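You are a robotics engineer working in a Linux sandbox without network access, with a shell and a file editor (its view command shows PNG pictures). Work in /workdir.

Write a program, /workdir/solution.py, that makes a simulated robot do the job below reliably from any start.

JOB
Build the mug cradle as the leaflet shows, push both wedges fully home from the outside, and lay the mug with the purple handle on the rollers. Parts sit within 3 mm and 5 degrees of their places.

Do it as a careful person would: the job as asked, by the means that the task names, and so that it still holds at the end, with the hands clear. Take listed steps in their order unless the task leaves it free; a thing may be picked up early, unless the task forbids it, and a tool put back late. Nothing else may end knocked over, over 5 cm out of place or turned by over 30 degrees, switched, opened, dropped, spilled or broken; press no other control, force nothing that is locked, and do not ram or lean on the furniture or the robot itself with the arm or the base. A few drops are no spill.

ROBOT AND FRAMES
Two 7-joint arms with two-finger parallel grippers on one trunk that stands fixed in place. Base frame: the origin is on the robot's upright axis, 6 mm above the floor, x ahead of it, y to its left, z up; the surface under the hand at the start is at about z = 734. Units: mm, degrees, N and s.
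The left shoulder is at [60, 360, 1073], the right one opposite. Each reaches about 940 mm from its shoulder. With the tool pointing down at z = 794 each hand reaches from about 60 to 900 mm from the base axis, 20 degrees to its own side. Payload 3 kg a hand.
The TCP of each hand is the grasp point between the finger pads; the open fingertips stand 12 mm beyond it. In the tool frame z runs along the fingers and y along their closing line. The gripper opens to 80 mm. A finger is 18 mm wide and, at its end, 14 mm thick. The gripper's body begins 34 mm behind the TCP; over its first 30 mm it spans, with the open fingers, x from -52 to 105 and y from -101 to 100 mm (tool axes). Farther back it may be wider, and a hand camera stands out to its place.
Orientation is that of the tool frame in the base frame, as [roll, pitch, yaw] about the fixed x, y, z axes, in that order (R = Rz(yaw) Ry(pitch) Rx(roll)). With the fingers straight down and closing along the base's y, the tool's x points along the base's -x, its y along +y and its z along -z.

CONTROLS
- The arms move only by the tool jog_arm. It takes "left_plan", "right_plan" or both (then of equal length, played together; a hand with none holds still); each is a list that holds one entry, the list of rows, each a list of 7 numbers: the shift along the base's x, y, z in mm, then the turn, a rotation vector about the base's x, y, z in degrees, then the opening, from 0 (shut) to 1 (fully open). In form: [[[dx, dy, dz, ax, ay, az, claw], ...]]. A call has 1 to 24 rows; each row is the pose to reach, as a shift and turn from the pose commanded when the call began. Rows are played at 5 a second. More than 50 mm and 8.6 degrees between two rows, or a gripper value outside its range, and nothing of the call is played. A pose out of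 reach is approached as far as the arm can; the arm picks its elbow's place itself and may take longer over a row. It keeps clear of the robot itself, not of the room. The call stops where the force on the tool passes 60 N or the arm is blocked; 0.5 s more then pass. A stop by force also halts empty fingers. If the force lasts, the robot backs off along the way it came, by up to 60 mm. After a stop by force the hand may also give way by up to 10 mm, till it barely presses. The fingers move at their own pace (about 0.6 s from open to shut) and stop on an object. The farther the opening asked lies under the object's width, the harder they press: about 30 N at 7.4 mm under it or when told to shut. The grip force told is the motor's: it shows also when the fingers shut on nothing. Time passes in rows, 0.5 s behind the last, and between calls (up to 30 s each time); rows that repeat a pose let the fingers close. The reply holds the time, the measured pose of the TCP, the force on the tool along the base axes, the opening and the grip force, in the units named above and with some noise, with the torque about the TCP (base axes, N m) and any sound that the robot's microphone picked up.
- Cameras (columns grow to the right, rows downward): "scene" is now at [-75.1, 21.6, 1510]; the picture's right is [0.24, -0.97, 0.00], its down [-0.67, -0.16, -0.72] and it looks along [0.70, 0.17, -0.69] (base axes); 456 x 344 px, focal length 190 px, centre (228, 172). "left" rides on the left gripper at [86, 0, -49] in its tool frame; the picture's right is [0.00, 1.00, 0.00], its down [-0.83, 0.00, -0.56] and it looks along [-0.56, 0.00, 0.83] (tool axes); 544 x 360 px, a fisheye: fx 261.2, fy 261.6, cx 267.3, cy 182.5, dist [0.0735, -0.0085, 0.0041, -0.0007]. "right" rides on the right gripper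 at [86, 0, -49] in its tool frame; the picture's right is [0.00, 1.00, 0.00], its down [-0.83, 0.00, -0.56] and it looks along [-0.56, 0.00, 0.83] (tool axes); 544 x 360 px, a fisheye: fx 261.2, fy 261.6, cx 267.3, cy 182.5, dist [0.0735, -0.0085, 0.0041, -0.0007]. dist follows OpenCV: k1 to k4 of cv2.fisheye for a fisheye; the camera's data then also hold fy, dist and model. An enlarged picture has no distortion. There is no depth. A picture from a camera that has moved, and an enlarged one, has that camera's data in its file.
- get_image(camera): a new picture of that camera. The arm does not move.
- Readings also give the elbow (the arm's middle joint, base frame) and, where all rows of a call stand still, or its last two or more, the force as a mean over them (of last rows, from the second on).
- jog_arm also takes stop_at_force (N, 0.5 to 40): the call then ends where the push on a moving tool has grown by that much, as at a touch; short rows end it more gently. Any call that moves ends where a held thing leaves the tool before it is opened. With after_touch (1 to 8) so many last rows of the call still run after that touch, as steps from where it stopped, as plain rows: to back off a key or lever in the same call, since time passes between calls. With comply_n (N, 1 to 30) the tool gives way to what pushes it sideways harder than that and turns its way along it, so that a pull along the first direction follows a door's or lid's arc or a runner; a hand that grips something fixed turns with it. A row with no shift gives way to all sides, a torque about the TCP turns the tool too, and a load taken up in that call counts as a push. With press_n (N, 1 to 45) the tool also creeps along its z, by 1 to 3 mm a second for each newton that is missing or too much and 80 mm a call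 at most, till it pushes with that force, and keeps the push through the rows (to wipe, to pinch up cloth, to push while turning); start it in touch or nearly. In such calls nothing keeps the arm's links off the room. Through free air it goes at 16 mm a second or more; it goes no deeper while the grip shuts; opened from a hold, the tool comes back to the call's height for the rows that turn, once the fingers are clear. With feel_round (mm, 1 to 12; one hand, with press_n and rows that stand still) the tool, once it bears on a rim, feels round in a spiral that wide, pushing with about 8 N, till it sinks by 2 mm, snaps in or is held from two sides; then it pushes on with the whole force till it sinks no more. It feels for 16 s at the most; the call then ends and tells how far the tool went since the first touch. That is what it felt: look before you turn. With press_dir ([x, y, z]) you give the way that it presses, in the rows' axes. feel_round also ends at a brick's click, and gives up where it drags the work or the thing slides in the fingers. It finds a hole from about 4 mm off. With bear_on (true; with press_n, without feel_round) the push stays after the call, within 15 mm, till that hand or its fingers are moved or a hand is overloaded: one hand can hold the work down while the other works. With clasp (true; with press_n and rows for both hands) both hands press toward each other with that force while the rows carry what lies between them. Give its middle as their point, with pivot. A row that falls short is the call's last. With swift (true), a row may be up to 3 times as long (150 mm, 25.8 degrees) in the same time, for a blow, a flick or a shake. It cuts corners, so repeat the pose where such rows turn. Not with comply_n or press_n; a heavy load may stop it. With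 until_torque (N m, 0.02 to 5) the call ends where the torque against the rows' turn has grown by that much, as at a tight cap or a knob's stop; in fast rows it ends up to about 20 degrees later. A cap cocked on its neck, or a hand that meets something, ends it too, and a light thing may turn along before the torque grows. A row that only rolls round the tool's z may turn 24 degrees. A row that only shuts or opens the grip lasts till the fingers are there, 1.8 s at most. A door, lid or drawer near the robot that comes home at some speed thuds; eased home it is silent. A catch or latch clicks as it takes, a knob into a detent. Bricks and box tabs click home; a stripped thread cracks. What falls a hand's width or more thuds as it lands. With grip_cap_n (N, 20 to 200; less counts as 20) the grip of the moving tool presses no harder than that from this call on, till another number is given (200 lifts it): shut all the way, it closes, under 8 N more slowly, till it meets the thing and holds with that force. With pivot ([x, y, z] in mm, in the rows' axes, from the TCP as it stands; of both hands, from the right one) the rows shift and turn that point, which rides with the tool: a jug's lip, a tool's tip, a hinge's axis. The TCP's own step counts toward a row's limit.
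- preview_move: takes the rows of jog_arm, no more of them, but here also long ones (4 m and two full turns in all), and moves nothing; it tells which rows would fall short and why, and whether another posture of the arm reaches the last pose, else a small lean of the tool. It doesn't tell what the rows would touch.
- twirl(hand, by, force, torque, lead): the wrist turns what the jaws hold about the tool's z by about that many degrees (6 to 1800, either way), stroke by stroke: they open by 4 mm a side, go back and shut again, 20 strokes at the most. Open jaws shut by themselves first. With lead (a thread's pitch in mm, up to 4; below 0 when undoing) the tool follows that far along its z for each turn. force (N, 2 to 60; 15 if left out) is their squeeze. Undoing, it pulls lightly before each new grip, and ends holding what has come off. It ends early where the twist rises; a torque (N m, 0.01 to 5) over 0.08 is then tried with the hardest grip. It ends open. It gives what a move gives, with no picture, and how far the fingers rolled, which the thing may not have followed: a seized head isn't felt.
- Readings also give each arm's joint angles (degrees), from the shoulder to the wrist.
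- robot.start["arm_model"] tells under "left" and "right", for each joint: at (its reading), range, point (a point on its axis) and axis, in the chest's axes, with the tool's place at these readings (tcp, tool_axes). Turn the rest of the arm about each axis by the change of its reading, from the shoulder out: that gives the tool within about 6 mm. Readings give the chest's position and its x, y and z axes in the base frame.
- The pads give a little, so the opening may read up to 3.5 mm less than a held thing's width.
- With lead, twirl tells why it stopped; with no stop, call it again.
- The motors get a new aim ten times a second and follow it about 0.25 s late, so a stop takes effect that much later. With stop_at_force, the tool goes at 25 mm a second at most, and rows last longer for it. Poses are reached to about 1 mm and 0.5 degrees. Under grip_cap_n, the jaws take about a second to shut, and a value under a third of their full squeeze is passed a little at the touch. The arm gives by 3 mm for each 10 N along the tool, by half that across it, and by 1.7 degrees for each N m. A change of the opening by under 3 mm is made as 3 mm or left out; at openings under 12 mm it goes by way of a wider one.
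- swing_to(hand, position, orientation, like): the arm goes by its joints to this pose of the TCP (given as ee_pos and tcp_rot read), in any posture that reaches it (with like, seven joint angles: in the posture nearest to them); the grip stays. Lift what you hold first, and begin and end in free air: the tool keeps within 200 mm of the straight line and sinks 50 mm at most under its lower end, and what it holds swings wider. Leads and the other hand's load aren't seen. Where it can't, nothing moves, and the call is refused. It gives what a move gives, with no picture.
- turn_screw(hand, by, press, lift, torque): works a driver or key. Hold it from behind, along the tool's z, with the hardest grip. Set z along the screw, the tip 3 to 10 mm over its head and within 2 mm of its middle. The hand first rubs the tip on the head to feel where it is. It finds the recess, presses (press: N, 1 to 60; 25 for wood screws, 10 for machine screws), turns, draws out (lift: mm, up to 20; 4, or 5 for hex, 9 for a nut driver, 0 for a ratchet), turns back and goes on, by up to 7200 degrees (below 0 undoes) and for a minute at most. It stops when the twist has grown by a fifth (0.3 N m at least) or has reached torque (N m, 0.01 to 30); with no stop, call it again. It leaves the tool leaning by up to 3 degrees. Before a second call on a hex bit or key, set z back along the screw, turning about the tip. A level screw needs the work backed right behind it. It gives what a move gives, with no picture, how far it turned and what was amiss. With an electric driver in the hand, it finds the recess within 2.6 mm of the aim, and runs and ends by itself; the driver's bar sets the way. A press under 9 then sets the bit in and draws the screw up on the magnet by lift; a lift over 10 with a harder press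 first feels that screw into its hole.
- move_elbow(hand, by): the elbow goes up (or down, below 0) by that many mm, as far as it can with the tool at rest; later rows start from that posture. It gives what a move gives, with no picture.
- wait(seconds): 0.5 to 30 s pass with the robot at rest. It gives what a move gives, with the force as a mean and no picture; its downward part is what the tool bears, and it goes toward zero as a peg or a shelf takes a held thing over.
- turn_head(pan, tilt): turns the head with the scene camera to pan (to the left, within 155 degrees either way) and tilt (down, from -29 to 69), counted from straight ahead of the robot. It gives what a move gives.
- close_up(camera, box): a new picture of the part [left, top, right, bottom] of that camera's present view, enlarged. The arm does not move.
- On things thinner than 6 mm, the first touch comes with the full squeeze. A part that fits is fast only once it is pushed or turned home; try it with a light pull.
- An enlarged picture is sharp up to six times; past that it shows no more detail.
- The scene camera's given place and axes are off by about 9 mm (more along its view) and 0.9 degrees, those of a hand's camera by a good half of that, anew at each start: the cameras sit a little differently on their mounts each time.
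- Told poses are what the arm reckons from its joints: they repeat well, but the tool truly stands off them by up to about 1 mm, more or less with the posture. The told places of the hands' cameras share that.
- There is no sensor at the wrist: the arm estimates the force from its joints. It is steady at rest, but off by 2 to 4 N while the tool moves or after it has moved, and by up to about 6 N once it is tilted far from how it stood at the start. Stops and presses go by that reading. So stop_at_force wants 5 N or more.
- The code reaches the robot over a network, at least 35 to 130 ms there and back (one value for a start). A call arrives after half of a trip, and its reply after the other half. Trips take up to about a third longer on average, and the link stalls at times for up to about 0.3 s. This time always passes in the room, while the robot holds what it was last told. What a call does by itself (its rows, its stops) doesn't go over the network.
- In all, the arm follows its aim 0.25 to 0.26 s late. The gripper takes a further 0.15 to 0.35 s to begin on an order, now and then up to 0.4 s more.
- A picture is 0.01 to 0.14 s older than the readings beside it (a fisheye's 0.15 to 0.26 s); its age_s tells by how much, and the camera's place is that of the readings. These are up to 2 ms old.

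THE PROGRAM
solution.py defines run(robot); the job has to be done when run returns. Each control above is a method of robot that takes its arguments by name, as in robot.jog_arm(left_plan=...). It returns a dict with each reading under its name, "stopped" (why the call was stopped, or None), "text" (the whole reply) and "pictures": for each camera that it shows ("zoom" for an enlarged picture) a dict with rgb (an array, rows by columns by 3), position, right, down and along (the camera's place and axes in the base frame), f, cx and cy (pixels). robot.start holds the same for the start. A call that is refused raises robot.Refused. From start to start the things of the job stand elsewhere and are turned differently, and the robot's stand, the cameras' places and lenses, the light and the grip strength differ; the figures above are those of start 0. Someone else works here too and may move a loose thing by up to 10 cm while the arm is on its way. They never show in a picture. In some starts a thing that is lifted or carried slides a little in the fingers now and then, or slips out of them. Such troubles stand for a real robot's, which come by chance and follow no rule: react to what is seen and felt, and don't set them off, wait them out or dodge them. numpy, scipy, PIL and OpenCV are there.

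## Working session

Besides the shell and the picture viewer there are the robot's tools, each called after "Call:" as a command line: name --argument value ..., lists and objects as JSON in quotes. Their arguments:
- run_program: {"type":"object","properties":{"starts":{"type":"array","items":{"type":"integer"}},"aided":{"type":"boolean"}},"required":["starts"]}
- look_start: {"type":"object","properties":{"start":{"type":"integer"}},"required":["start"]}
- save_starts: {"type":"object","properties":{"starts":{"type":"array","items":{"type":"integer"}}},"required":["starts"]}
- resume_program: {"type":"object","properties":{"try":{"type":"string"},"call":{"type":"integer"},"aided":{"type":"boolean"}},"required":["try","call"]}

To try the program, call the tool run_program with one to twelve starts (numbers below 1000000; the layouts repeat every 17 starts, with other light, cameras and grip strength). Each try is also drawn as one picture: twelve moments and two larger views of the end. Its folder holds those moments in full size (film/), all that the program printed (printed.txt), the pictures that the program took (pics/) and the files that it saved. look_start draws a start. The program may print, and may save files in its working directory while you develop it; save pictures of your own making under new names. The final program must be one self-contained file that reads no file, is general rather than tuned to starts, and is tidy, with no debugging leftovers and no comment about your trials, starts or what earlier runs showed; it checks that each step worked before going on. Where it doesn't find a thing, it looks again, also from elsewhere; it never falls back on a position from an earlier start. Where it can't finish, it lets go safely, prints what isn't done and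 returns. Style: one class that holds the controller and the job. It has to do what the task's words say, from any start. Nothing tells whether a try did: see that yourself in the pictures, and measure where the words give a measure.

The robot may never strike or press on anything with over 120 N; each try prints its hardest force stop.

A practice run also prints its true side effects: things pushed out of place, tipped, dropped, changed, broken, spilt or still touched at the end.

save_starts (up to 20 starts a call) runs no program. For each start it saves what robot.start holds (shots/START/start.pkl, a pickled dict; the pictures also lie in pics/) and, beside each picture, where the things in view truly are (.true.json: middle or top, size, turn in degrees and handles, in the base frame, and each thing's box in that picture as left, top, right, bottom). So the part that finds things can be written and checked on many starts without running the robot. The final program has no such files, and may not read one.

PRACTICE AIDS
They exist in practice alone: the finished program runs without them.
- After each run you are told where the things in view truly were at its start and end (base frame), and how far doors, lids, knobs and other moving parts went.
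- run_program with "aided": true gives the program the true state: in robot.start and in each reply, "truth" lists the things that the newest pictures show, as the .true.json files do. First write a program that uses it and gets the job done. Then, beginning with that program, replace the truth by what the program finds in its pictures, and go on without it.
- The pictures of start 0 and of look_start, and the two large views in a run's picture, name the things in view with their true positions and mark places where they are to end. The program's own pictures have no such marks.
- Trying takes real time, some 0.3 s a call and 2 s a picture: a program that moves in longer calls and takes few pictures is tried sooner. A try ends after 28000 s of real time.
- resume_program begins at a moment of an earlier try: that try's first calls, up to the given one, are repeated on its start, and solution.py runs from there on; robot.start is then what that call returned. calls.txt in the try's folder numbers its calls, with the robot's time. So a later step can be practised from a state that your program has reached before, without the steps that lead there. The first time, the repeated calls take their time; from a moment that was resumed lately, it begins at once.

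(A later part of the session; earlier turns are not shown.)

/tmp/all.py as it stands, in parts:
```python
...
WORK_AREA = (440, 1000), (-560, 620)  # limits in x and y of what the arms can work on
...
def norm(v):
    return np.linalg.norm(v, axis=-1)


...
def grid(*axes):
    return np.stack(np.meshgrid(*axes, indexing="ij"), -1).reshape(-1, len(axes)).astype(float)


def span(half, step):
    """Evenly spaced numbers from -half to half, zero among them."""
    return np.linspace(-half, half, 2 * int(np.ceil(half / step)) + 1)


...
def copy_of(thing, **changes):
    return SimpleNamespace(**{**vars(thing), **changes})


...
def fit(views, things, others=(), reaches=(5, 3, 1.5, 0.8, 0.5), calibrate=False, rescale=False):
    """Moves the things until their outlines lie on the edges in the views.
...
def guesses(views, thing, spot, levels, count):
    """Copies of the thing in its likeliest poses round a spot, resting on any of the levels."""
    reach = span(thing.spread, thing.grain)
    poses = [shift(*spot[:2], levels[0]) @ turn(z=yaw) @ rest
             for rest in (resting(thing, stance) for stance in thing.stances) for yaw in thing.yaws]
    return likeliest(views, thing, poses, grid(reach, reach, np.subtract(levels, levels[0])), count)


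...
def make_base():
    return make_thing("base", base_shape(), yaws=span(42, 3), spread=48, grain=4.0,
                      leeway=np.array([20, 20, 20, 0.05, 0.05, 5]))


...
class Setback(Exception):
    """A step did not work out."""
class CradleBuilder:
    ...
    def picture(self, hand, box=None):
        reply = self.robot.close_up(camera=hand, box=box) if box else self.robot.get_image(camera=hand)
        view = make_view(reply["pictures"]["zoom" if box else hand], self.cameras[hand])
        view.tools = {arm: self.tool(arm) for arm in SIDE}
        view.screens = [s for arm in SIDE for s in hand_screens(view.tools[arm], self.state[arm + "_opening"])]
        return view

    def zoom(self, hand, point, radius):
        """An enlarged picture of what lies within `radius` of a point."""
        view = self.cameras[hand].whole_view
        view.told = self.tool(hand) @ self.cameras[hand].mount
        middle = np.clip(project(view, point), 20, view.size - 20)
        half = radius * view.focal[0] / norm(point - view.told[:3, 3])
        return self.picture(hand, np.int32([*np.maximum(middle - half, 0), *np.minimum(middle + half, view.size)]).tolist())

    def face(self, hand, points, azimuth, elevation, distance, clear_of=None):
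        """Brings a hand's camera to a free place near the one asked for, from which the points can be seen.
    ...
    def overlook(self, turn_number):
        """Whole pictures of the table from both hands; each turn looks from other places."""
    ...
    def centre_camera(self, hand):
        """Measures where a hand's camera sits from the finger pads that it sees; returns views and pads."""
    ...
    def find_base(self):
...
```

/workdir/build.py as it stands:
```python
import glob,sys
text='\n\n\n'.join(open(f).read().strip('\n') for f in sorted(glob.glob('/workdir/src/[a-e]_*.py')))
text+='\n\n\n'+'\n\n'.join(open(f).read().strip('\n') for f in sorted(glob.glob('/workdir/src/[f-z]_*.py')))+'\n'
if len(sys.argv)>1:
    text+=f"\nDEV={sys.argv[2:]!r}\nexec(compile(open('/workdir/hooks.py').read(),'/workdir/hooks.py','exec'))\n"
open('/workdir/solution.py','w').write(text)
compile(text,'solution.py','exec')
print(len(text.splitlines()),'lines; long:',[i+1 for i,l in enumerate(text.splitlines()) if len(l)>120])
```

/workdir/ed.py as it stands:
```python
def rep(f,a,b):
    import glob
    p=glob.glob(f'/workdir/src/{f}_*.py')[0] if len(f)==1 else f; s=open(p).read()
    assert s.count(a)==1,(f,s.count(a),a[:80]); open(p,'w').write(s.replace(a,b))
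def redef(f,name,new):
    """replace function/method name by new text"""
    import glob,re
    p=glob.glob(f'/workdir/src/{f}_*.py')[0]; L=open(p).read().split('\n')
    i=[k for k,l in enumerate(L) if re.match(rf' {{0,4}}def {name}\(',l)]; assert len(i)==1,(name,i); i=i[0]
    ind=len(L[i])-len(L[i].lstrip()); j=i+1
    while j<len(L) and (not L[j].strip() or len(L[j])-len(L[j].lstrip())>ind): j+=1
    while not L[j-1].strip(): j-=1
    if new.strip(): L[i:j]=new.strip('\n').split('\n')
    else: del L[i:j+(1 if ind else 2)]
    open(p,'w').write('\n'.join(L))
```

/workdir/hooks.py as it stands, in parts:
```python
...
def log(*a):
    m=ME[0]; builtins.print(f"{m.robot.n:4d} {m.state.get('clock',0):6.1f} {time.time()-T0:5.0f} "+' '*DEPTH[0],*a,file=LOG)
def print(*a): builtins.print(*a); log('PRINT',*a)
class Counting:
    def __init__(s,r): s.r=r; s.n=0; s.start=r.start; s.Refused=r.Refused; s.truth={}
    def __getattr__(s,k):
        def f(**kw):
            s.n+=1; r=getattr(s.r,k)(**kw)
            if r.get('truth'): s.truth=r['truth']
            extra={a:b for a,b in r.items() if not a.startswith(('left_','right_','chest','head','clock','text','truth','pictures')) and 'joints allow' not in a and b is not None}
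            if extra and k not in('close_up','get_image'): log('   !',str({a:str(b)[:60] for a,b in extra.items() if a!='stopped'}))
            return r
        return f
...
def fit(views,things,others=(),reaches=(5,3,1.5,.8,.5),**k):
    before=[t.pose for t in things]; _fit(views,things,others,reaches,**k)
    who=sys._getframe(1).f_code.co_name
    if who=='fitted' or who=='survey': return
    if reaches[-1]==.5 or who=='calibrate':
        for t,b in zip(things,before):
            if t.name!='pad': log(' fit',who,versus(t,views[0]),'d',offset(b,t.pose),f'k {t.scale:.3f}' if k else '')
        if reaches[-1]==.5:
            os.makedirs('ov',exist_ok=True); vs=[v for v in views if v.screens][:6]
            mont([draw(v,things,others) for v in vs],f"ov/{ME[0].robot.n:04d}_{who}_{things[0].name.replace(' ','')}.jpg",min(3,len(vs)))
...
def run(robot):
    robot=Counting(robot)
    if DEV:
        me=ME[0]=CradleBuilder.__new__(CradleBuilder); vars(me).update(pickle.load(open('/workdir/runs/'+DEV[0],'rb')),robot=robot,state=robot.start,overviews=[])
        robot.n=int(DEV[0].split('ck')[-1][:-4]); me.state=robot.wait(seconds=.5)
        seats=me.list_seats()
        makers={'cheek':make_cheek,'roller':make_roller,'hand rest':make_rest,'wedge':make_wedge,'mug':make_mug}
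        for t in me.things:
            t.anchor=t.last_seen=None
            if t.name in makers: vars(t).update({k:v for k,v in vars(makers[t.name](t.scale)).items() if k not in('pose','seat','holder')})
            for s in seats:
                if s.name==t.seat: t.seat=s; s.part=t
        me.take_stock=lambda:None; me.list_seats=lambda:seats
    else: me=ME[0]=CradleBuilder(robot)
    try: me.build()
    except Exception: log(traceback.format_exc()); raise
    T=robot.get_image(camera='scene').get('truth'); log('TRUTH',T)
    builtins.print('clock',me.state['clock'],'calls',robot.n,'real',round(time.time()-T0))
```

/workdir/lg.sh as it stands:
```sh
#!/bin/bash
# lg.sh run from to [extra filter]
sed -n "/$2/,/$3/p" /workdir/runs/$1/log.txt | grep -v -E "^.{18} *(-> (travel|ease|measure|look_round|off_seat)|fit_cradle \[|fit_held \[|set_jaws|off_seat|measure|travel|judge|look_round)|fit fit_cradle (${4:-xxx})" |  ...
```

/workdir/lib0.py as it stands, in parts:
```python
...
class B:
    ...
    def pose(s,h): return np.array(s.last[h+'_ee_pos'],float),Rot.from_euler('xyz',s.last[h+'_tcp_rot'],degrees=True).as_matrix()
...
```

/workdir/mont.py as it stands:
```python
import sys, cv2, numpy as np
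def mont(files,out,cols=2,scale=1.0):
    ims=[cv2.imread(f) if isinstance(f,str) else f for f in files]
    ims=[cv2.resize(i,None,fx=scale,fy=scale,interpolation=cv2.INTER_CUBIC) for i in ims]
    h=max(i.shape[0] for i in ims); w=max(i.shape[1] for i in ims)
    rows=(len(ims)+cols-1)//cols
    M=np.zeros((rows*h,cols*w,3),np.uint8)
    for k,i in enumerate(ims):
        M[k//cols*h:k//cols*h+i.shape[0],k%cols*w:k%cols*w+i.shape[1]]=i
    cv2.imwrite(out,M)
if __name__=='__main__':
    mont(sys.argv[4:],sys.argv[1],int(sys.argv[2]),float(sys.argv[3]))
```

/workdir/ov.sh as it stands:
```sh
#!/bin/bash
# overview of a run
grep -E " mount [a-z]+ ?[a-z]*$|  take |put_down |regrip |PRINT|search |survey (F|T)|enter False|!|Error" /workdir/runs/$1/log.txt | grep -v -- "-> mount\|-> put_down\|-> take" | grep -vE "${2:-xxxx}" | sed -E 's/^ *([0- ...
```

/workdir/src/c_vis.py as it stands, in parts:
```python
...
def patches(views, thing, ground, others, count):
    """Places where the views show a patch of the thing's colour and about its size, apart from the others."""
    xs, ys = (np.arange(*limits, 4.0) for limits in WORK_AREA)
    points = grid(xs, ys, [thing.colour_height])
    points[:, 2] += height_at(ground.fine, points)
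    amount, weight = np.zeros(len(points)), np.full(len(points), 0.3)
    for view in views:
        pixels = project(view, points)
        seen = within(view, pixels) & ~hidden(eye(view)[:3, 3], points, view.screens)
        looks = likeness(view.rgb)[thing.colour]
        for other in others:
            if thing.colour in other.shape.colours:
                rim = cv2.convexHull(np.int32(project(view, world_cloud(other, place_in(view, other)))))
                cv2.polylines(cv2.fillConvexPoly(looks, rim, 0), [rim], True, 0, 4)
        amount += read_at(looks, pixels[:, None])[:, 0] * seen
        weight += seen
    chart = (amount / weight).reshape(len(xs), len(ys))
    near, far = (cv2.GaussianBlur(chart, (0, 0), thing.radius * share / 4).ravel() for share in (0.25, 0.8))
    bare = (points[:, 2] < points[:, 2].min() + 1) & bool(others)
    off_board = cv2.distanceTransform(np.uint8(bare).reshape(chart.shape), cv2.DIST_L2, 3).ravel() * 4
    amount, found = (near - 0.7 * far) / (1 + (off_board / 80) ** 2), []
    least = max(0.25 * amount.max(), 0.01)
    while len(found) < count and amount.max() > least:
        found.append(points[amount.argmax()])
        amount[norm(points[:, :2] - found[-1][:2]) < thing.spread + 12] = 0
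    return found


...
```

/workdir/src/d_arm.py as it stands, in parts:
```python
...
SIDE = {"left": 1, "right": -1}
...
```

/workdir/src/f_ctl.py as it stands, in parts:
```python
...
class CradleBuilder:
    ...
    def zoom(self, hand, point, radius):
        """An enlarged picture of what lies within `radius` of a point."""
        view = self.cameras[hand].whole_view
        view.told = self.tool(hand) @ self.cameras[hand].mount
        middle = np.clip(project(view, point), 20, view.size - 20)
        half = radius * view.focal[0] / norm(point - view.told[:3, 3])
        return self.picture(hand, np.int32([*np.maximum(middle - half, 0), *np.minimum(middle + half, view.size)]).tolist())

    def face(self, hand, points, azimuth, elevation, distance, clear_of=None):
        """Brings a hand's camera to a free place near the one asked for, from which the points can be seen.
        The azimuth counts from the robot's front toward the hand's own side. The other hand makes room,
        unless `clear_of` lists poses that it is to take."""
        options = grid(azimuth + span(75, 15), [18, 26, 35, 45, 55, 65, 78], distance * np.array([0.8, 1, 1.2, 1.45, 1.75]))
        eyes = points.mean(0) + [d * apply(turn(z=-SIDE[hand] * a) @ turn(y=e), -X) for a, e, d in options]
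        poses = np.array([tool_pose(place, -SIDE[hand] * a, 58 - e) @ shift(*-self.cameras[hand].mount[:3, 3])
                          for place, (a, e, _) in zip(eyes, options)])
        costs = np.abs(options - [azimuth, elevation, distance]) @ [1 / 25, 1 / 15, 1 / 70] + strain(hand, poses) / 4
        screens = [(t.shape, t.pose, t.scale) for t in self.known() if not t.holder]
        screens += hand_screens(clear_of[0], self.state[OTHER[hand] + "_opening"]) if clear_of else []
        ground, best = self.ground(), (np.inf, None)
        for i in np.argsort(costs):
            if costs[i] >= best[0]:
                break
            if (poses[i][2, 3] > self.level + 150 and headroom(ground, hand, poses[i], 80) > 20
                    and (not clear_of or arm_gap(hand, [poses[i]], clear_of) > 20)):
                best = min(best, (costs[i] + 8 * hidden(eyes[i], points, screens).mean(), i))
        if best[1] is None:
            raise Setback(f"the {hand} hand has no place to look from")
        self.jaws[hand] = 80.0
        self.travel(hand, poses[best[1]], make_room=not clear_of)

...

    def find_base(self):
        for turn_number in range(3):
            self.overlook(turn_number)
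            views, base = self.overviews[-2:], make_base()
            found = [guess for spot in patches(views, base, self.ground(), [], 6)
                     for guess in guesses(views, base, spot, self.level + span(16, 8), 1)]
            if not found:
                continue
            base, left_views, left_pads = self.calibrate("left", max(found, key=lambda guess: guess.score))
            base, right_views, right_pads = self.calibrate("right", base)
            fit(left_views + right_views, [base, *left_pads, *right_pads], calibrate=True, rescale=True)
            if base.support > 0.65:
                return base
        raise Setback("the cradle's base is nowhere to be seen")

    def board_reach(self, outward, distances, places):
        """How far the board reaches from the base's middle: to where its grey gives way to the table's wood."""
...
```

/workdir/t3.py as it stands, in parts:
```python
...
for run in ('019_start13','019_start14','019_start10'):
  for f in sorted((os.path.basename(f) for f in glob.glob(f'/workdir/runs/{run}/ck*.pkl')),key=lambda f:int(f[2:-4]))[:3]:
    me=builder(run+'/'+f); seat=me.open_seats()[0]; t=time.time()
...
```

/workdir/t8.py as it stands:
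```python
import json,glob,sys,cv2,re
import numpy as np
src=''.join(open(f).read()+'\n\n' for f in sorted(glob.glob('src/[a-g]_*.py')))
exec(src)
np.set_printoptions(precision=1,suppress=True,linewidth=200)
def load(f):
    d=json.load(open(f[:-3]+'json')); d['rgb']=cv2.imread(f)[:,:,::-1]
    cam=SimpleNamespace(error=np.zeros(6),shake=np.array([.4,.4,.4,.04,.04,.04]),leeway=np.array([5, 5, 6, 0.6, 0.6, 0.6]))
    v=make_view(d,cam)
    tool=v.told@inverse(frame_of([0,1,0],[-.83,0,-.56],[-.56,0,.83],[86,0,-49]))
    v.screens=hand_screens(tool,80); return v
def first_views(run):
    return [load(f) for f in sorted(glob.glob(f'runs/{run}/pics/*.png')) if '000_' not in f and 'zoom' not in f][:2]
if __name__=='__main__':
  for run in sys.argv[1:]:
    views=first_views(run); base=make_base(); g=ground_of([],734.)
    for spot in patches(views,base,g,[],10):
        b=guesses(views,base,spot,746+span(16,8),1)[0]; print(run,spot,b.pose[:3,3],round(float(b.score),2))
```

```bash
cd /workdir && python3 - <<'E'
from ed import *
redef('f','calibrate','''    def calibrate(self, hand, base, pad_views, pads):
        """Fits a hand's camera, the base and the kit's size to new views; returns the base and the views."""
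        views, camera, tries = [], self.cameras[hand], []
        for place in ((-5, 65, 380), (80, 50, 310), (25, 38, 330)):
            self.face(hand, base.pose[None, :3, 3], *place)
            views.append(self.zoom(hand, base.pose[:3, 3], 150))
            if place[1] > 45:
                self.overviews.append(self.picture(hand))
        error = camera.error
        for guess in guesses(views, base, base.pose[:3, 3], self.level + span(24, 4), 4):
            camera.error = error
            fit(views + pad_views, [guess, *pads], reaches=(9, 7, 5, 3, 1.5, 0.8), calibrate=True, rescale=True)
            tries.append((guess, camera.error))
        base, camera.error = max(tries, key=lambda entry: entry[0].support)
        return base, views
''')
redef('f','find_base','''    def find_base(self):
        spots = grid(np.mean(WORK_AREA[0]) + span(180, 90), span(360, 90))
        for turn_number in range(3):
            self.overlook(turn_number)
            (left_views, left_pads), (right_views, right_pads) = (self.centre_camera(hand) for hand in SIDE)
            base = make_base()
            base = max((guesses(self.overviews[-2:], base, spot, self.level + span(16, 8), 1)[0] for spot in spots),
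                       key=lambda guess: guess.score)
            base, from_left = self.calibrate("left", base, left_views, left_pads)
            base, from_right = self.calibrate("right", base, right_views, right_pads)
            fit(from_left + from_right + left_views + right_views, [base, *left_pads, *right_pads],
                calibrate=True, rescale=True)
            if base.support > 0.65:
                return base
        raise Setback("the cradle's base is nowhere to be seen")
''')
rep('c',"    bare = (points[:, 2] < points[:, 2].min() + 1) & bool(others)\n","    bare = points[:, 2] < points[:, 2].min() + 1\n")
rep('f','''        return self.picture(hand, np.int32([*np.maximum(middle - half, 0), *np.minimum(middle + half, view.size)]).tolist())
''','''        corners = np.clip([middle - half, middle + half], 0, view.size)
        return self.picture(hand, np.int32(corners).ravel().tolist())
''')
rep('f','''        options = grid(azimuth + span(75, 15), [18, 26, 35, 45, 55, 65, 78], distance * np.array([0.8, 1, 1.2, 1.45, 1.75]))
''','''        options = grid(azimuth + span(75, 15), [18, 26, 35, 45, 55, 65, 78],
                       distance * np.array([0.8, 1, 1.2, 1.45, 1.75]))
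''')
E
cat > t9.py <<'E'
from t8 import *
import time,os,pickle
for run in sys.argv[1:]:
    fs=[f for f in sorted(glob.glob(f'runs/{run}/pics/*.png')) if '000_' not in f and 'zoom' not in f][:2]
    views=[load(f) for f in fs]; base=make_base(); t=time.time()
    ck=pickle.load(open(sorted(glob.glob(f'runs/{run}/ck*.pkl'),key=os.path.getmtime)[0],'rb'))
    for f,v in zip(fs,views): v.camera.error=ck['cameras']['left' if 'left' in f else 'right'].error
    found=[guesses(views,base,spot,746+span(16,8),1)[0] for spot in grid(720+span(180,90),span(360,90))]
    found.sort(key=lambda g:-g.score); b=found[0]
    o=next(g for g in found if norm(g.pose[:3,3]-b.pose[:3,3])>40)
    print(run,b.pose[:3,3],round(float(b.score),2),o.pose[:3,3],round(float(o.score),2),ck['base'].pose[:3,3],round(ck['base'].scale,3))
E
python3 t9.py $(ls runs | grep -E "^02[68]"); python3 lint.py
```

```text
026_start10 [814.   28.  781.2] 0.65 [852.   54.  749.2] 0.41 [816.3  27.1 778. ] 1.014
026_start12 [802.   94.  773.2] 0.62 [818.  132.  749.2] 0.45 [795.3  94.5 777.6] 0.967
026_start16 [826.    4.  773.2] 0.64 [852.   24.  749.2] 0.5 [824.4   2.8 773.4] 0.985
026_start3 [770.    4.  773.2] 0.58 [778.  -50.  757.2] 0.44 [765.8   5.6 777.3] 0.958
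026_start4 [770.  118.  773.2] 0.65 [774.   48.  781.2] 0.39 [775.  122.1 766.1] 1.022
026_start5 [752.   -8.  765.2] 0.59 [762.  -62.  749.2] 0.45 [748.9  -9.7 766.1] 0.97
028_start11 [782.   44.  773.2] 0.58 [798.  -54.  765.2] 0.4 [775.3  47.  777.5] 0.949
028_start15 [786.    8.  749.2] 0.57 [786.  -42.  749.2] 0.43 [769.2  22.8 772.3] 0.956
028_start6 [802.   66.  765.2] 0.64 [860.   66.  765.2] 0.41 [804.1  68.1 761. ] 0.99
028_start7 [806.   -4.  765.2] 0.65 [810.  -50.  757.2] 0.5 [808.4  -5.6 760.7] 0.979
028_start8 [756.  -32.  765.2] 0.67 [806.  102.  773.2] 0.37 [755.6 -31.1 765.6] 1.021
028_start9 [782.   86.  765.2] 0.7 [778.  132.  765.2] 0.44 [779.7  85.8 765.4] 0.986
UNDEF side top
UNDEF a top
unused: ['run', '__init__']
unused local grip_costs {'self'}
```

```bash
cd /workdir && python3 build.py dev && rm -rf runs/028_start{7,8,11}/pics; df -h /workdir | tail -1
```

```text
1604 lines; long: []
/dev/vda        252G  5.6G   76G   7% /
```

Call:
run_program --starts '[6,7,8,9,11,15]' --aided true

```text
start 6: the program crashed; ended at 202 s after 135 calls; force stops 0; side effects: none; picture: runs/029_start6/film.png
truly, at the start (base frame, mm): cradle cheek middle [818.0, 292.0, 805.0], turned -89.0 degrees; rubber roller middle [827.0, -88.0, 758.0], turned 1.0 degrees; locking wedge middle [629.0, 216.0, 752.0], turned 77.0 degrees; cradle cheek middle [818.0, 234.0, 805.0], turned -89.0 degrees; rubber roller middle [827.0, -143.0, 758.0], turned 1.0 degrees; locking wedge middle [663.0, -112.0, 752.0], turned -63.0 degrees; hand rest middle [667.0, 67.0, 749.0], turned -87.0 degrees; blank mug with a purple handle middle [678.0, 382.0, 788.0], turned -57.0 degrees; roller rest middle [827.0, -115.0, 745.0], turned -89.0 degrees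; cradle parts board middle [768.0, 68.0, 736.0], turned -89.0 degrees; cradle base middle [804.0, 69.0, 751.0], turned -89.0 degrees
truly, at the end (base frame, mm): cradle cheek middle [801.0, 130.0, 807.0], turned -89.0 degrees; rubber roller middle [827.0, -88.0, 758.0], turned 1.0 degrees; locking wedge middle [629.0, 216.0, 752.0], turned 77.0 degrees; cradle cheek middle [802.0, 7.0, 807.0], turned -89.0 degrees; rubber roller middle [628.0, -55.0, 753.0], turned 91.0 degrees; locking wedge middle [663.0, -112.0, 752.0], turned -63.0 degrees; hand rest middle [667.0, 67.0, 749.0], turned -87.0 degrees; blank mug with a purple handle middle [678.0, 382.0, 788.0], turned -57.0 degrees; roller rest middle [827.0, -115.0, 745.0], turned -89.0 degrees; cradle parts board middle [768.0, 68.0, 736.0], turned -89.0 degrees; cradle base middle [804.0, 69.0, 751.0], turned -89.0 degrees
Traceback (most recent call last):
  File "/workdir/hooks.py", line 102, in run
    try: me.build()
         ~~~~~~~~^^
  File "/workdir/hooks.py", line 33, in g
    r=f(self,*a,**k)
  File "solution.py", line 1592, in build
    self.mount(self.open_seats()[0])
    ~~~~~~~~~~^^^^^^^^^^^^^^^^^^^^^^
  File "/workdir/hooks.py", line 86, in mount
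    return _mount(self,seat)
  File "/workdir/hooks.py", line 33, in g
    r=f(self,*a,**k)
  File "solution.py", line 1564, in mount
    self.advance(seat)
    ~~~~~~~~~~~~^^^^^^
  File "/workdir/hooks.py", line 33, in g
    r=f(self,*a,**k)
  File "solution.py", line 1532, in advance
    self.find_missing(seat.kind)
    ~~~~~~~~~~~~~~~~~^^^^^^^^^^^
  File "/workdir/hooks.py", line 33, in g
    r=f(self,*a,**k)
  File "solution.py", line 1118, in find_missing
    self.find(thing)
    ~~~~~~~~~^^^^^^^
  File "/workdir/hooks.py", line 33, in g
    r=f(self,*a,**k)
  File "solution.py", line 1022, in find
    if thing.last_seen is not None and self.examine(thing, thing.last_seen, swing):
                                       ~~~~~~~~~~~~^^^^^^^^^^^^^^^^^^^^^^^^^^^^^^^
  File "/workdir/hooks.py", line 33, in g
    r=f(self,*a,**k)
  File "solution.py", line 1007, in examine
    best = search(views, thing, spot, self.ground(), self.known())
  File "/workdir/hooks.py", line 78, in search
    pickle.dump(dict(views=[slim(v) for v in views],name=thing.name,k=thing.scale,spot=spot,level=ME[0].level,truth=ME[0].robot.truth,others=[copy_of(o,seat=None,grips=None,grip=None) for o in others]),open(n+'.pkl','wb'))
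    ~~~~~~~~~~~^^^^^^^^^^^^^^^^^^^^^^^^^^^^^^^^^^^^^^^^^^^^^^^^^^^^^^^^^^^^^^^^^^^^^^^^^^^^^^^^^^^^^^^^^^^^^^^^^^^^^^^^^^^^^^^^^^^^^^^^^^^^^^^^^^^^^^^^^^^^^^^^^^^^^^^^^^^^^^^^^^^^^^^^^^^^^^^^^^^^^^^^^^^^^^^^^^^^^^^^^^^^^^^
AttributeError: Can't get local object 'CradleBuilder.list_seats.<locals>.<lambda>'

start 7: the program crashed; ended at 392 s after 277 calls; force stops 0; side effects: none; picture: runs/029_start7/film.png
truly, at the start (base frame, mm): cradle cheek middle [849.0, 218.0, 805.0], turned -96.0 degrees; rubber roller middle [812.0, -167.0, 757.0], turned -6.0 degrees; locking wedge middle [723.0, 236.0, 752.0], turned -67.0 degrees; cradle cheek middle [843.0, 162.0, 805.0], turned -96.0 degrees; rubber roller middle [806.0, -226.0, 757.0], turned -6.0 degrees; locking wedge middle [682.0, -278.0, 752.0], turned -76.0 degrees; hand rest middle [669.0, -50.0, 749.0], turned -94.0 degrees; blank mug with a purple handle middle [792.0, 341.0, 788.0], turned 169.0 degrees; roller rest middle [809.0, -196.0, 745.0], turned -96.0 degrees
truly, at the end (base frame, mm): cradle cheek middle [812.0, 55.0, 807.0], turned -96.0 degrees; rubber roller middle [847.0, -11.0, 778.0], turned 84.0 degrees; locking wedge middle [759.0, 59.0, 858.0], turned 84.0 degrees; cradle cheek middle [799.0, -66.0, 807.0], turned -96.0 degrees; rubber roller middle [793.0, -5.0, 778.0], turned 84.0 degrees; locking wedge middle [746.0, -60.0, 858.0], turned -97.0 degrees; hand rest middle [753.0, 0.0, 846.0], turned -96.0 degrees; blank mug with a purple handle middle [649.0, -31.0, 788.0], turned -66.0 degrees; cradle parts board middle [772.0, -2.0, 736.0], turned -96.0 degrees; roller rest middle [809.0, -196.0, 745.0], turned -96.0 degrees; cradle base middle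 [808.0, -6.0, 752.0], turned -96.0 degrees
Traceback (most recent call last):
  File "/workdir/hooks.py", line 102, in run
    try: me.build()
         ~~~~~~~~^^
  File "/workdir/hooks.py", line 33, in g
    r=f(self,*a,**k)
  File "solution.py", line 1592, in build
    self.mount(self.open_seats()[0])
    ~~~~~~~~~~^^^^^^^^^^^^^^^^^^^^^^
  File "/workdir/hooks.py", line 86, in mount
    return _mount(self,seat)
  File "/workdir/hooks.py", line 33, in g
    r=f(self,*a,**k)
  File "solution.py", line 1564, in mount
    self.advance(seat)
    ~~~~~~~~~~~~^^^^^^
  File "/workdir/hooks.py", line 33, in g
    r=f(self,*a,**k)
  File "solution.py", line 1532, in advance
    self.find_missing(seat.kind)
    ~~~~~~~~~~~~~~~~~^^^^^^^^^^^
  File "/workdir/hooks.py", line 33, in g
    r=f(self,*a,**k)
  File "solution.py", line 1118, in find_missing
    self.find(thing)
    ~~~~~~~~~^^^^^^^
  File "/workdir/hooks.py", line 33, in g
    r=f(self,*a,**k)
  File "solution.py", line 1022, in find
    if thing.last_seen is not None and self.examine(thing, thing.last_seen, swing):
                                       ~~~~~~~~~~~~^^^^^^^^^^^^^^^^^^^^^^^^^^^^^^^
  File "/workdir/hooks.py", line 33, in g
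    r=f(self,*a,**k)
  File "solution.py", line 1007, in examine
    best = search(views, thing, spot, self.ground(), self.known())
  File "/workdir/hooks.py", line 78, in search
    pickle.dump(dict(views=[slim(v) for v in views],name=thing.name,k=thing.scale,spot=spot,level=ME[0].level,truth=ME[0].robot.truth,others=[copy_of(o,seat=None,grips=None,grip=None) for o in others]),open(n+'.pkl','wb'))
    ~~~~~~~~~~~^^^^^^^^^^^^^^^^^^^^^^^^^^^^^^^^^^^^^^^^^^^^^^^^^^^^^^^^^^^^^^^^^^^^^^^^^^^^^^^^^^^^^^^^^^^^^^^^^^^^^^^^^^^^^^^^^^^^^^^^^^^^^^^^^^^^^^^^^^^^^^^^^^^^^^^^^^^^^^^^^^^^^^^^^^^^^^^^^^^^^^^^^^^^^^^^^^^^^^^^^^^^^^^
AttributeError: Can't get local object 'CradleBuilder.list_seats.<locals>.<lambda>'

start 8: the program crashed; ended at 351 s after 244 calls; force stops 0; side effects: none; picture: runs/029_start8/film.png
truly, at the start (base frame, mm): cradle cheek middle [773.0, 188.0, 812.0], turned -91.0 degrees; rubber roller middle [774.0, -181.0, 762.0], turned -1.0 degrees; locking wedge middle [646.0, 122.0, 757.0], turned 31.0 degrees; cradle cheek middle [772.0, 129.0, 812.0], turned -91.0 degrees; rubber roller middle [774.0, -241.0, 762.0], turned -1.0 degrees; locking wedge middle [714.0, -313.0, 757.0], turned 12.0 degrees; hand rest middle [623.0, -29.0, 754.0], turned -89.0 degrees; blank mug with a purple handle middle [848.0, 310.0, 794.0], turned 24.0 degrees; roller rest middle [774.0, -211.0, 750.0], turned -91.0 degrees; slotted block middle [788.0, 158.0, 754.0], turned -91.0 degrees; cradle base middle [755.0, -31.0, 756.0], turned -91.0 degrees; cradle parts board middle [721.0, -30.0, 740.0], turned -91.0 degrees
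truly, at the end (base frame, mm): cradle cheek middle [754.0, 33.0, 814.0], turned -91.0 degrees; rubber roller middle [796.0, -33.0, 784.0], turned 89.0 degrees; locking wedge middle [582.0, -148.0, 757.0], turned 59.0 degrees; cradle cheek middle [753.0, -94.0, 814.0], turned -91.0 degrees; rubber roller middle [741.0, -30.0, 784.0], turned 89.0 degrees; locking wedge middle [696.0, -93.0, 867.0], turned -91.0 degrees; hand rest middle [698.0, -30.0, 855.0], turned -91.0 degrees; blank mug with a purple handle middle [848.0, 310.0, 794.0], turned 24.0 degrees; roller rest middle [774.0, -211.0, 750.0], turned -91.0 degrees; cradle parts board middle [721.0, -30.0, 740.0], turned -91.0 degrees; cradle base middle [755.0, -31.0, 756.0], turned -91.0 degrees
Traceback (most recent call last):
  File "/workdir/hooks.py", line 102, in run
    try: me.build()
         ~~~~~~~~^^
  File "/workdir/hooks.py", line 33, in g
    r=f(self,*a,**k)
  File "solution.py", line 1592, in build
    self.mount(self.open_seats()[0])
    ~~~~~~~~~~^^^^^^^^^^^^^^^^^^^^^^
  File "/workdir/hooks.py", line 86, in mount
    return _mount(self,seat)
  File "/workdir/hooks.py", line 33, in g
    r=f(self,*a,**k)
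  File "solution.py", line 1564, in mount
    self.advance(seat)
    ~~~~~~~~~~~~^^^^^^
  File "/workdir/hooks.py", line 33, in g
    r=f(self,*a,**k)
  File "solution.py", line 1532, in advance
    self.find_missing(seat.kind)
    ~~~~~~~~~~~~~~~~~^^^^^^^^^^^
  File "/workdir/hooks.py", line 33, in g
    r=f(self,*a,**k)
  File "solution.py", line 1118, in find_missing
    self.find(thing)
    ~~~~~~~~~^^^^^^^
  File "/workdir/hooks.py", line 33, in g
    r=f(self,*a,**k)
  File "solution.py", line 1022, in find
    if thing.last_seen is not None and self.examine(thing, thing.last_seen, swing):
                                       ~~~~~~~~~~~~^^^^^^^^^^^^^^^^^^^^^^^^^^^^^^^
  File "/workdir/hooks.py", line 33, in g
    r=f(self,*a,**k)
  File "solution.py", line 1007, in examine
    best = search(views, thing, spot, self.ground(), self.known())
  File "/workdir/hooks.py", line 78, in search
    pickle.dump(dict(views=[slim(v) for v in views],name=thing.name,k=thing.scale,spot=spot,level=ME[0].level,truth=ME[0].robot.truth,others=[copy_of(o,seat=None,grips=None,grip=None) for o in others]),open(n+'.pkl','wb'))
    ~~~~~~~~~~~^^^^^^^^^^^^^^^^^^^^^^^^^^^^^^^^^^^^^^^^^^^^^^^^^^^^^^^^^^^^^^^^^^^^^^^^^^^^^^^^^^^^^^^^^^^^^^^^^^^^^^^^^^^^^^^^^^^^^^^^^^^^^^^^^^^^^^^^^^^^^^^^^^^^^^^^^^^^^^^^^^^^^^^^^^^^^^^^^^^^^^^^^^^^^^^^^^^^^^^^^^^^^^^
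AttributeError: Can't get local object 'CradleBuilder.list_seats.<locals>.<lambda>'

start 9: the program crashed; ended at 412 s after 290 calls; force stops 0; side effects: none; picture: runs/029_start9/film.png
truly, at the start (base frame, mm): cradle cheek middle [782.0, 299.0, 811.0], turned -86.0 degrees; rubber roller middle [812.0, -62.0, 763.0], turned 4.0 degrees; locking wedge middle [757.0, 353.0, 758.0], turned 17.0 degrees; cradle cheek middle [786.0, 242.0, 811.0], turned -86.0 degrees; rubber roller middle [816.0, -116.0, 763.0], turned 4.0 degrees; locking wedge middle [591.0, -103.0, 758.0], turned -9.0 degrees; hand rest middle [638.0, 75.0, 755.0], turned -84.0 degrees; blank mug with a purple handle middle [637.0, 371.0, 794.0], turned -15.0 degrees; cradle parts board middle [742.0, 82.0, 742.0], turned -86.0 degrees; cradle base middle [779.0, 85.0, 757.0], turned -86.0 degrees; roller rest middle [814.0, -89.0, 751.0], turned -86.0 degrees
truly, at the end (base frame, mm): cradle cheek middle [773.0, 146.0, 813.0], turned -86.0 degrees; rubber roller middle [765.0, 83.0, 784.0], turned 94.0 degrees; locking wedge middle [720.0, 141.0, 864.0], turned 94.0 degrees; cradle cheek middle [782.0, 24.0, 813.0], turned -86.0 degrees; rubber roller middle [819.0, 87.0, 784.0], turned 94.0 degrees; locking wedge middle [728.0, 20.0, 864.0], turned -86.0 degrees; hand rest middle [724.0, 81.0, 853.0], turned -86.0 degrees; blank mug with a purple handle middle [621.0, 32.0, 794.0], turned -55.0 degrees; cradle parts board middle [742.0, 82.0, 742.0], turned -86.0 degrees; cradle base middle [780.0, 85.0, 757.0], turned -86.0 degrees; slotted block middle [798.0, 271.0, 755.0], turned -86.0 degrees; roller rest middle [815.0, -89.0, 751.0], turned -86.0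 degrees
Traceback (most recent call last):
  File "/workdir/hooks.py", line 102, in run
    try: me.build()
         ~~~~~~~~^^
  File "/workdir/hooks.py", line 33, in g
    r=f(self,*a,**k)
  File "solution.py", line 1592, in build
    self.mount(self.open_seats()[0])
    ~~~~~~~~~~^^^^^^^^^^^^^^^^^^^^^^
  File "/workdir/hooks.py", line 86, in mount
    return _mount(self,seat)
  File "/workdir/hooks.py", line 33, in g
    r=f(self,*a,**k)
  File "solution.py", line 1564, in mount
    self.advance(seat)
    ~~~~~~~~~~~~^^^^^^
  File "/workdir/hooks.py", line 33, in g
    r=f(self,*a,**k)
  File "solution.py", line 1532, in advance
    self.find_missing(seat.kind)
    ~~~~~~~~~~~~~~~~~^^^^^^^^^^^
  File "/workdir/hooks.py", line 33, in g
    r=f(self,*a,**k)
  File "solution.py", line 1118, in find_missing
    self.find(thing)
    ~~~~~~~~~^^^^^^^
  File "/workdir/hooks.py", line 33, in g
    r=f(self,*a,**k)
  File "solution.py", line 1022, in find
    if thing.last_seen is not None and self.examine(thing, thing.last_seen, swing):
                                       ~~~~~~~~~~~~^^^^^^^^^^^^^^^^^^^^^^^^^^^^^^^
  File "/workdir/hooks.py", line 33, in g
    r=f(self,*a,**k)
  File "solution.py", line 1007, in examine
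    best = search(views, thing, spot, self.ground(), self.known())
  File "/workdir/hooks.py", line 78, in search
    pickle.dump(dict(views=[slim(v) for v in views],name=thing.name,k=thing.scale,spot=spot,level=ME[0].level,truth=ME[0].robot.truth,others=[copy_of(o,seat=None,grips=None,grip=None) for o in others]),open(n+'.pkl','wb'))
    ~~~~~~~~~~~^^^^^^^^^^^^^^^^^^^^^^^^^^^^^^^^^^^^^^^^^^^^^^^^^^^^^^^^^^^^^^^^^^^^^^^^^^^^^^^^^^^^^^^^^^^^^^^^^^^^^^^^^^^^^^^^^^^^^^^^^^^^^^^^^^^^^^^^^^^^^^^^^^^^^^^^^^^^^^^^^^^^^^^^^^^^^^^^^^^^^^^^^^^^^^^^^^^^^^^^^^^^^^^
AttributeError: Can't get local object 'CradleBuilder.list_seats.<locals>.<lambda>'

start 11: the program crashed; ended at 193 s after 105 calls; force stops 0; side effects: none; picture: runs/029_start11/film.png
truly, at the start (base frame, mm): cradle cheek middle [779.0, 273.0, 820.0], turned -86.0 degrees; rubber roller middle [807.0, -112.0, 774.0], turned 4.0 degrees; locking wedge middle [587.0, -10.0, 769.0], turned 161.0 degrees; cradle cheek middle [782.0, 218.0, 820.0], turned -86.0 degrees; rubber roller middle [810.0, -165.0, 774.0], turned 4.0 degrees; locking wedge middle [564.0, -68.0, 752.0], turned -114.0 degrees; hand rest middle [641.0, 39.0, 766.0], turned -84.0 degrees; blank mug with a purple handle middle [798.0, 395.0, 804.0], turned 24.0 degrees; slotted block middle [794.0, 246.0, 767.0], turned -86.0 degrees; cradle parts board middle [740.0, 45.0, 753.0], turned -86.0 degrees; cradle base middle [776.0, 47.0, 768.0], turned -86.0 degrees; roller rest middle [809.0, -139.0, 763.0], turned -86.0 degrees
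truly, at the end (base frame, mm): cradle cheek middle [778.0, 214.0, 820.0], turned -86.0 degrees; rubber roller middle [807.0, -112.0, 774.0], turned 4.0 degrees; locking wedge middle [587.0, -10.0, 769.0], turned 161.0 degrees; cradle cheek middle [750.0, 108.0, 782.0], turned -139.0 degrees; rubber roller middle [810.0, -165.0, 774.0], turned 4.0 degrees; locking wedge middle [564.0, -68.0, 752.0], turned -114.0 degrees; hand rest middle [641.0, 39.0, 766.0], turned -84.0 degrees; blank mug with a purple handle middle [798.0, 395.0, 804.0], turned 24.0 degrees; slotted block middle [793.0, 192.0, 767.0], turned -86.0 degrees; cradle base middle [776.0, 47.0, 768.0], turned -86.0 degrees; cradle parts board middle [740.0, 45.0, 753.0], turned -86.0 degrees
right cheek: the cheek has slipped out of the fingers
right cheek: the cheek is no longer where it was
Traceback (most recent call last):
  File "/workdir/hooks.py", line 102, in run
    try: me.build()
         ~~~~~~~~^^
  File "/workdir/hooks.py", line 33, in g
    r=f(self,*a,**k)
  File "solution.py", line 1592, in build
    self.mount(self.open_seats()[0])
    ~~~~~~~~~~^^^^^^^^^^^^^^^^^^^^^^
  File "/workdir/hooks.py", line 86, in mount
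    return _mount(self,seat)
  File "/workdir/hooks.py", line 33, in g
    r=f(self,*a,**k)
  File "solution.py", line 1564, in mount
    self.advance(seat)
    ~~~~~~~~~~~~^^^^^^
  File "/workdir/hooks.py", line 33, in g
    r=f(self,*a,**k)
  File "solution.py", line 1532, in advance
    self.find_missing(seat.kind)
    ~~~~~~~~~~~~~~~~~^^^^^^^^^^^
  File "/workdir/hooks.py", line 33, in g
    r=f(self,*a,**k)
  File "solution.py", line 1118, in find_missing
    self.find(thing)
    ~~~~~~~~~^^^^^^^
  File "/workdir/hooks.py", line 33, in g
    r=f(self,*a,**k)
  File "solution.py", line 1022, in find
    if thing.last_seen is not None and self.examine(thing, thing.last_seen, swing):
                                       ~~~~~~~~~~~~^^^^^^^^^^^^^^^^^^^^^^^^^^^^^^^
  File "/workdir/hooks.py", line 33, in g
    r=f(self,*a,**k)
  File "solution.py", line 1007, in examine
    best = search(views, thing, spot, self.ground(), self.known())
  File "/workdir/hooks.py", line 78, in search
    pickle.dump(dict(views=[slim(v) for v in views],name=thing.name,k=thing.scale,spot=spot,level=ME[0].level,truth=ME[0].robot.truth,others=[copy_of(o,seat=None,grips=None,grip=None) for o in others]),open(n+'.pkl','wb'))
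    ~~~~~~~~~~~^^^^^^^^^^^^^^^^^^^^^^^^^^^^^^^^^^^^^^^^^^^^^^^^^^^^^^^^^^^^^^^^^^^^^^^^^^^^^^^^^^^^^^^^^^^^^^^^^^^^^^^^^^^^^^^^^^^^^^^^^^^^^^^^^^^^^^^^^^^^^^^^^^^^^^^^^^^^^^^^^^^^^^^^^^^^^^^^^^^^^^^^^^^^^^^^^^^^^^^^^^^^^^^
AttributeError: Can't get local object 'CradleBuilder.list_seats.<locals>.<lambda>'

start 15: the program crashed; ended at 338 s after 253 calls; force stops 0; side effects: none; picture: runs/029_start15/film.png
truly, at the start (base frame, mm): cradle cheek middle [794.0, 246.0, 816.0], turned -92.0 degrees; rubber roller middle [784.0, -137.0, 770.0], turned -2.0 degrees; locking wedge middle [670.0, 176.0, 764.0], turned -81.0 degrees; cradle cheek middle [792.0, 190.0, 816.0], turned -92.0 degrees; rubber roller middle [782.0, -192.0, 770.0], turned -2.0 degrees; locking wedge middle [669.0, -252.0, 764.0], turned -179.0 degrees; hand rest middle [635.0, 28.0, 762.0], turned -90.0 degrees; blank mug with a purple handle middle [720.0, 341.0, 799.0], turned -153.0 degrees; roller rest middle [783.0, -164.0, 758.0], turned -92.0 degrees; slotted block middle [807.0, 218.0, 762.0], turned -92.0 degrees; cradle parts board middle [734.0, 24.0, 749.0], turned -92.0 degrees; cradle base middle [769.0, 23.0, 764.0], turned -92.0 degrees
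truly, at the end (base frame, mm): cradle cheek middle [769.0, 82.0, 818.0], turned -92.0 degrees; rubber roller middle [807.0, 21.0, 790.0], turned 88.0 degrees; locking wedge middle [589.0, -130.0, 764.0], turned 118.0 degrees; cradle cheek middle [764.0, -37.0, 818.0], turned -92.0 degrees; rubber roller middle [755.0, 22.0, 790.0], turned 88.0 degrees; locking wedge middle [712.0, -35.0, 868.0], turned -92.0 degrees; hand rest middle [715.0, 25.0, 857.0], turned -92.0 degrees; blank mug with a purple handle middle [720.0, 341.0, 799.0], turned -153.0 degrees; roller rest middle [783.0, -164.0, 758.0], turned -92.0 degrees; cradle parts board middle [734.0, 24.0, 749.0], turned -92.0 degrees; cradle base middle [769.0, 23.0, 764.0], turned -92.0 degrees
Traceback (most recent call last):
  File "/workdir/hooks.py", line 102, in run
    try: me.build()
         ~~~~~~~~^^
  File "/workdir/hooks.py", line 33, in g
    r=f(self,*a,**k)
  File "solution.py", line 1592, in build
    self.mount(self.open_seats()[0])
    ~~~~~~~~~~^^^^^^^^^^^^^^^^^^^^^^
  File "/workdir/hooks.py", line 86, in mount
    return _mount(self,seat)
  File "/workdir/hooks.py", line 33, in g
    r=f(self,*a,**k)
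  File "solution.py", line 1564, in mount
    self.advance(seat)
    ~~~~~~~~~~~~^^^^^^
  File "/workdir/hooks.py", line 33, in g
    r=f(self,*a,**k)
  File "solution.py", line 1532, in advance
    self.find_missing(seat.kind)
    ~~~~~~~~~~~~~~~~~^^^^^^^^^^^
  File "/workdir/hooks.py", line 33, in g
    r=f(self,*a,**k)
  File "solution.py", line 1118, in find_missing
    self.find(thing)
    ~~~~~~~~~^^^^^^^
  File "/workdir/hooks.py", line 33, in g
    r=f(self,*a,**k)
  File "solution.py", line 1022, in find
    if thing.last_seen is not None and self.examine(thing, thing.last_seen, swing):
                                       ~~~~~~~~~~~~^^^^^^^^^^^^^^^^^^^^^^^^^^^^^^^
  File "/workdir/hooks.py", line 33, in g
    r=f(self,*a,**k)
  File "solution.py", line 1007, in examine
    best = search(views, thing, spot, self.ground(), self.known())
  File "/workdir/hooks.py", line 78, in search
    pickle.dump(dict(views=[slim(v) for v in views],name=thing.name,k=thing.scale,spot=spot,level=ME[0].level,truth=ME[0].robot.truth,others=[copy_of(o,seat=None,grips=None,grip=None) for o in others]),open(n+'.pkl','wb'))
    ~~~~~~~~~~~^^^^^^^^^^^^^^^^^^^^^^^^^^^^^^^^^^^^^^^^^^^^^^^^^^^^^^^^^^^^^^^^^^^^^^^^^^^^^^^^^^^^^^^^^^^^^^^^^^^^^^^^^^^^^^^^^^^^^^^^^^^^^^^^^^^^^^^^^^^^^^^^^^^^^^^^^^^^^^^^^^^^^^^^^^^^^^^^^^^^^^^^^^^^^^^^^^^^^^^^^^^^^^^
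AttributeError: Can't get local object 'CradleBuilder.list_seats.<locals>.<lambda>'
```

```bash
cd /workdir && python3 - <<'E'
from ed import *
s=open('hooks.py').read()
s=s.replace("pickle.dump(","dump(")
s=s.replace("class Counting:","""class SafePickler(pickle.Pickler):
    def reducer_override(s,o):
        if type(o).__name__ in('function','method') and '<' in getattr(o,'__qualname__',''): return type(None),()
        return NotImplemented
def dump(o,f):
    try: SafePickler(f).dump(o); f.close()
    except Exception as e: log('dump failed',e)
class Counting:""",1)
s=s.replace("copy_of(o,seat=None,grips=None,grip=None)","copy_of(o,seat=None,grips=None,grip=None,plan=None)")
s=s.replace("    except Exception: log(traceback.format_exc()); raise","    except Exception as e: log(traceback.format_exc()); builtins.print('CRASH',repr(e)); raise RuntimeError('see log') from None")
open('hooks.py','w').write(s)
import pickle,io
from types import SimpleNamespace
class SafePickler(pickle.Pickler):
    def reducer_override(s,o):
        if type(o).__name__ in('function','method') and '<' in getattr(o,'__qualname__',''): return type(None),()
        return NotImplemented
f=io.BytesIO(); SafePickler(f).dump(SimpleNamespace(a=lambda:1)); print(pickle.loads(f.getvalue()))
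E
./ov.sh 029_start11; W=170 ./lg.sh 029_start11 "take left cheek" "PRINT" | head -20
```

```text
namespace(a=None)
31 search 0.72 slotted block <[792.4 245.9 759.8] x4 > sup 0.91/504 |err [-1.6 -0.1 0.4] yaw -86.0 tilt 0
37 search 0.78 mug <[814.7 402.6 759.1] x-156 > sup 0.93/451 |err [-1.1 -0.4 -0. ] yaw 24.0 tilt 0
45 search 0.81 hand rest <[640.8 38.8 759.2] x6 > sup 0.91/492 |err [-0.3 -0.2 -0.2] yaw -84.0 tilt 0
51 search 0.83 roller <[ 810.1 -165.4 773.5] x4 z[0.0, 0.02, 1.0]> sup 0.95/301 |err [ 0.1 -0.4 -0.5] yaw 4.0 tilt 0
57 search 0.82 roller <[ 807.1 -112.1 773.5] x4 z[-0.0, 0.03, 1.0]> sup 0.92/295 |err [ 0.1 -0.1 -0.5] yaw 4.0 tilt 0
63 search 0.89 wedge <[569.8 -76.8 751.8] x66 z[-0.92, 0.4, -0.0]> sup 1.00/337 |err [-1.1 -0.7 -0.3] yaw -114.0 tilt 90
71 search 0.88 wedge <[582.2 -9.1 759.4] x-19 > sup 0.99/322 |err [-0.4 -0.6 -0. ] yaw 161.0 tilt 0
71 mount right cheek
71 take left cheek ns
79 ! {'stopped in row 6 (left hand)': 'the held thing left the tool; the commanded pose is now the '}
79 PRINT right cheek: the cheek has slipped out of the fingers
85 -> survey True
91 search 0.62 cheek <[770.7 148.7 782.3] x-11 z[-0.19, -0.98, -0.0]> sup 0.76/220 |err [-1.5 -0.1 0.2] yaw -139.0 tilt 90
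91 take left cheek ns
93 PRINT right cheek: the cheek is no longer where it was
99 -> survey True
105 search 0.49 cheek <[787.2 233.6 779.1] x15 z[0.01, -0.11, 0.99]> sup 0.62/120 |err [-3.8 11.2 2.7] yaw -86.0 tilt 6
AttributeError: Can't get local object 'CradleBuilder.list_seats.<locals>.<lambda>'
71 take left cheek ns
72 play left 11 [-1.31, -0.35, -0.47] [0.22, -0.23, -0.1] F [-0.6, 1.4, -1.4] open 22.8 j [ 2 33 11]
72 recheck left cheek
73 fit recheck cheek <[794.3 217.8 777.5] x4 z[0.0, -0.0, 1.0]> sup 0.97/106 |err [-1.6 -1.2 1.7] yaw -86.0 tilt 0 d [-0.5 -0.6 1.1 0.2 0.1 0. ] 
74 play left 2 [-0.28, -0.11, -0.22] [-0.04, 0.1, -0.23] F [0.2, 1.8, -0.3] open 22.8 j [ 2 35 11]
75 play left 2 [-0.07, -0.32, -0.72] [-0.04, 0.1, -0.23] F [1.1, 2.1, -0.2] open 22.8 j [ 3 38 10]
76 play left 3 [-0.05, -0.23, -0.51] [-0.13, 0.06, 0.34] F [1.1, 2.0, -0.1] open 8.4 j [ 3 38 10]
76 carry_out plan(left,6,cost 0.5,place None)
76 insert plan(left,6,cost 0.5,place None) right cheek
76 approach cheek right cheek <[0. 0. 0.] x0 z[0.0, 0.0, 1.0]>
76 carry cheek <[790.3 -11.6 811.6] x4 z[-0.0, 0.0, 1.0]>
76 park right
77 play right 11 [0.1, 0.2, -0.51] [0.31, 0.06, -0.1] F [2.9, 1.2, -0.7] open 79.9 j [-29 -26 7]
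78 play left 3 [-0.13, -0.16, 0.84] [-0.08, -0.06, 0.24] F [-1.0, 1.0, 1.4] open 7.0 j [ 2 35 11]
79 ! {'stopped in row 6 (left hand)': 'the held thing left the tool; the commanded pose is now the '}
79 lose cheek
79 PRINT right cheek: the cheek has slipped out of the fingers
91 take left cheek ns
92 play left 12 [-0.14, 0.2, 0.44] [0.02, -0.24, -0.0] F [-0.8, -0.5, -0.7] open 22.8 j [ 0 30 7]
92 recheck left cheek
```

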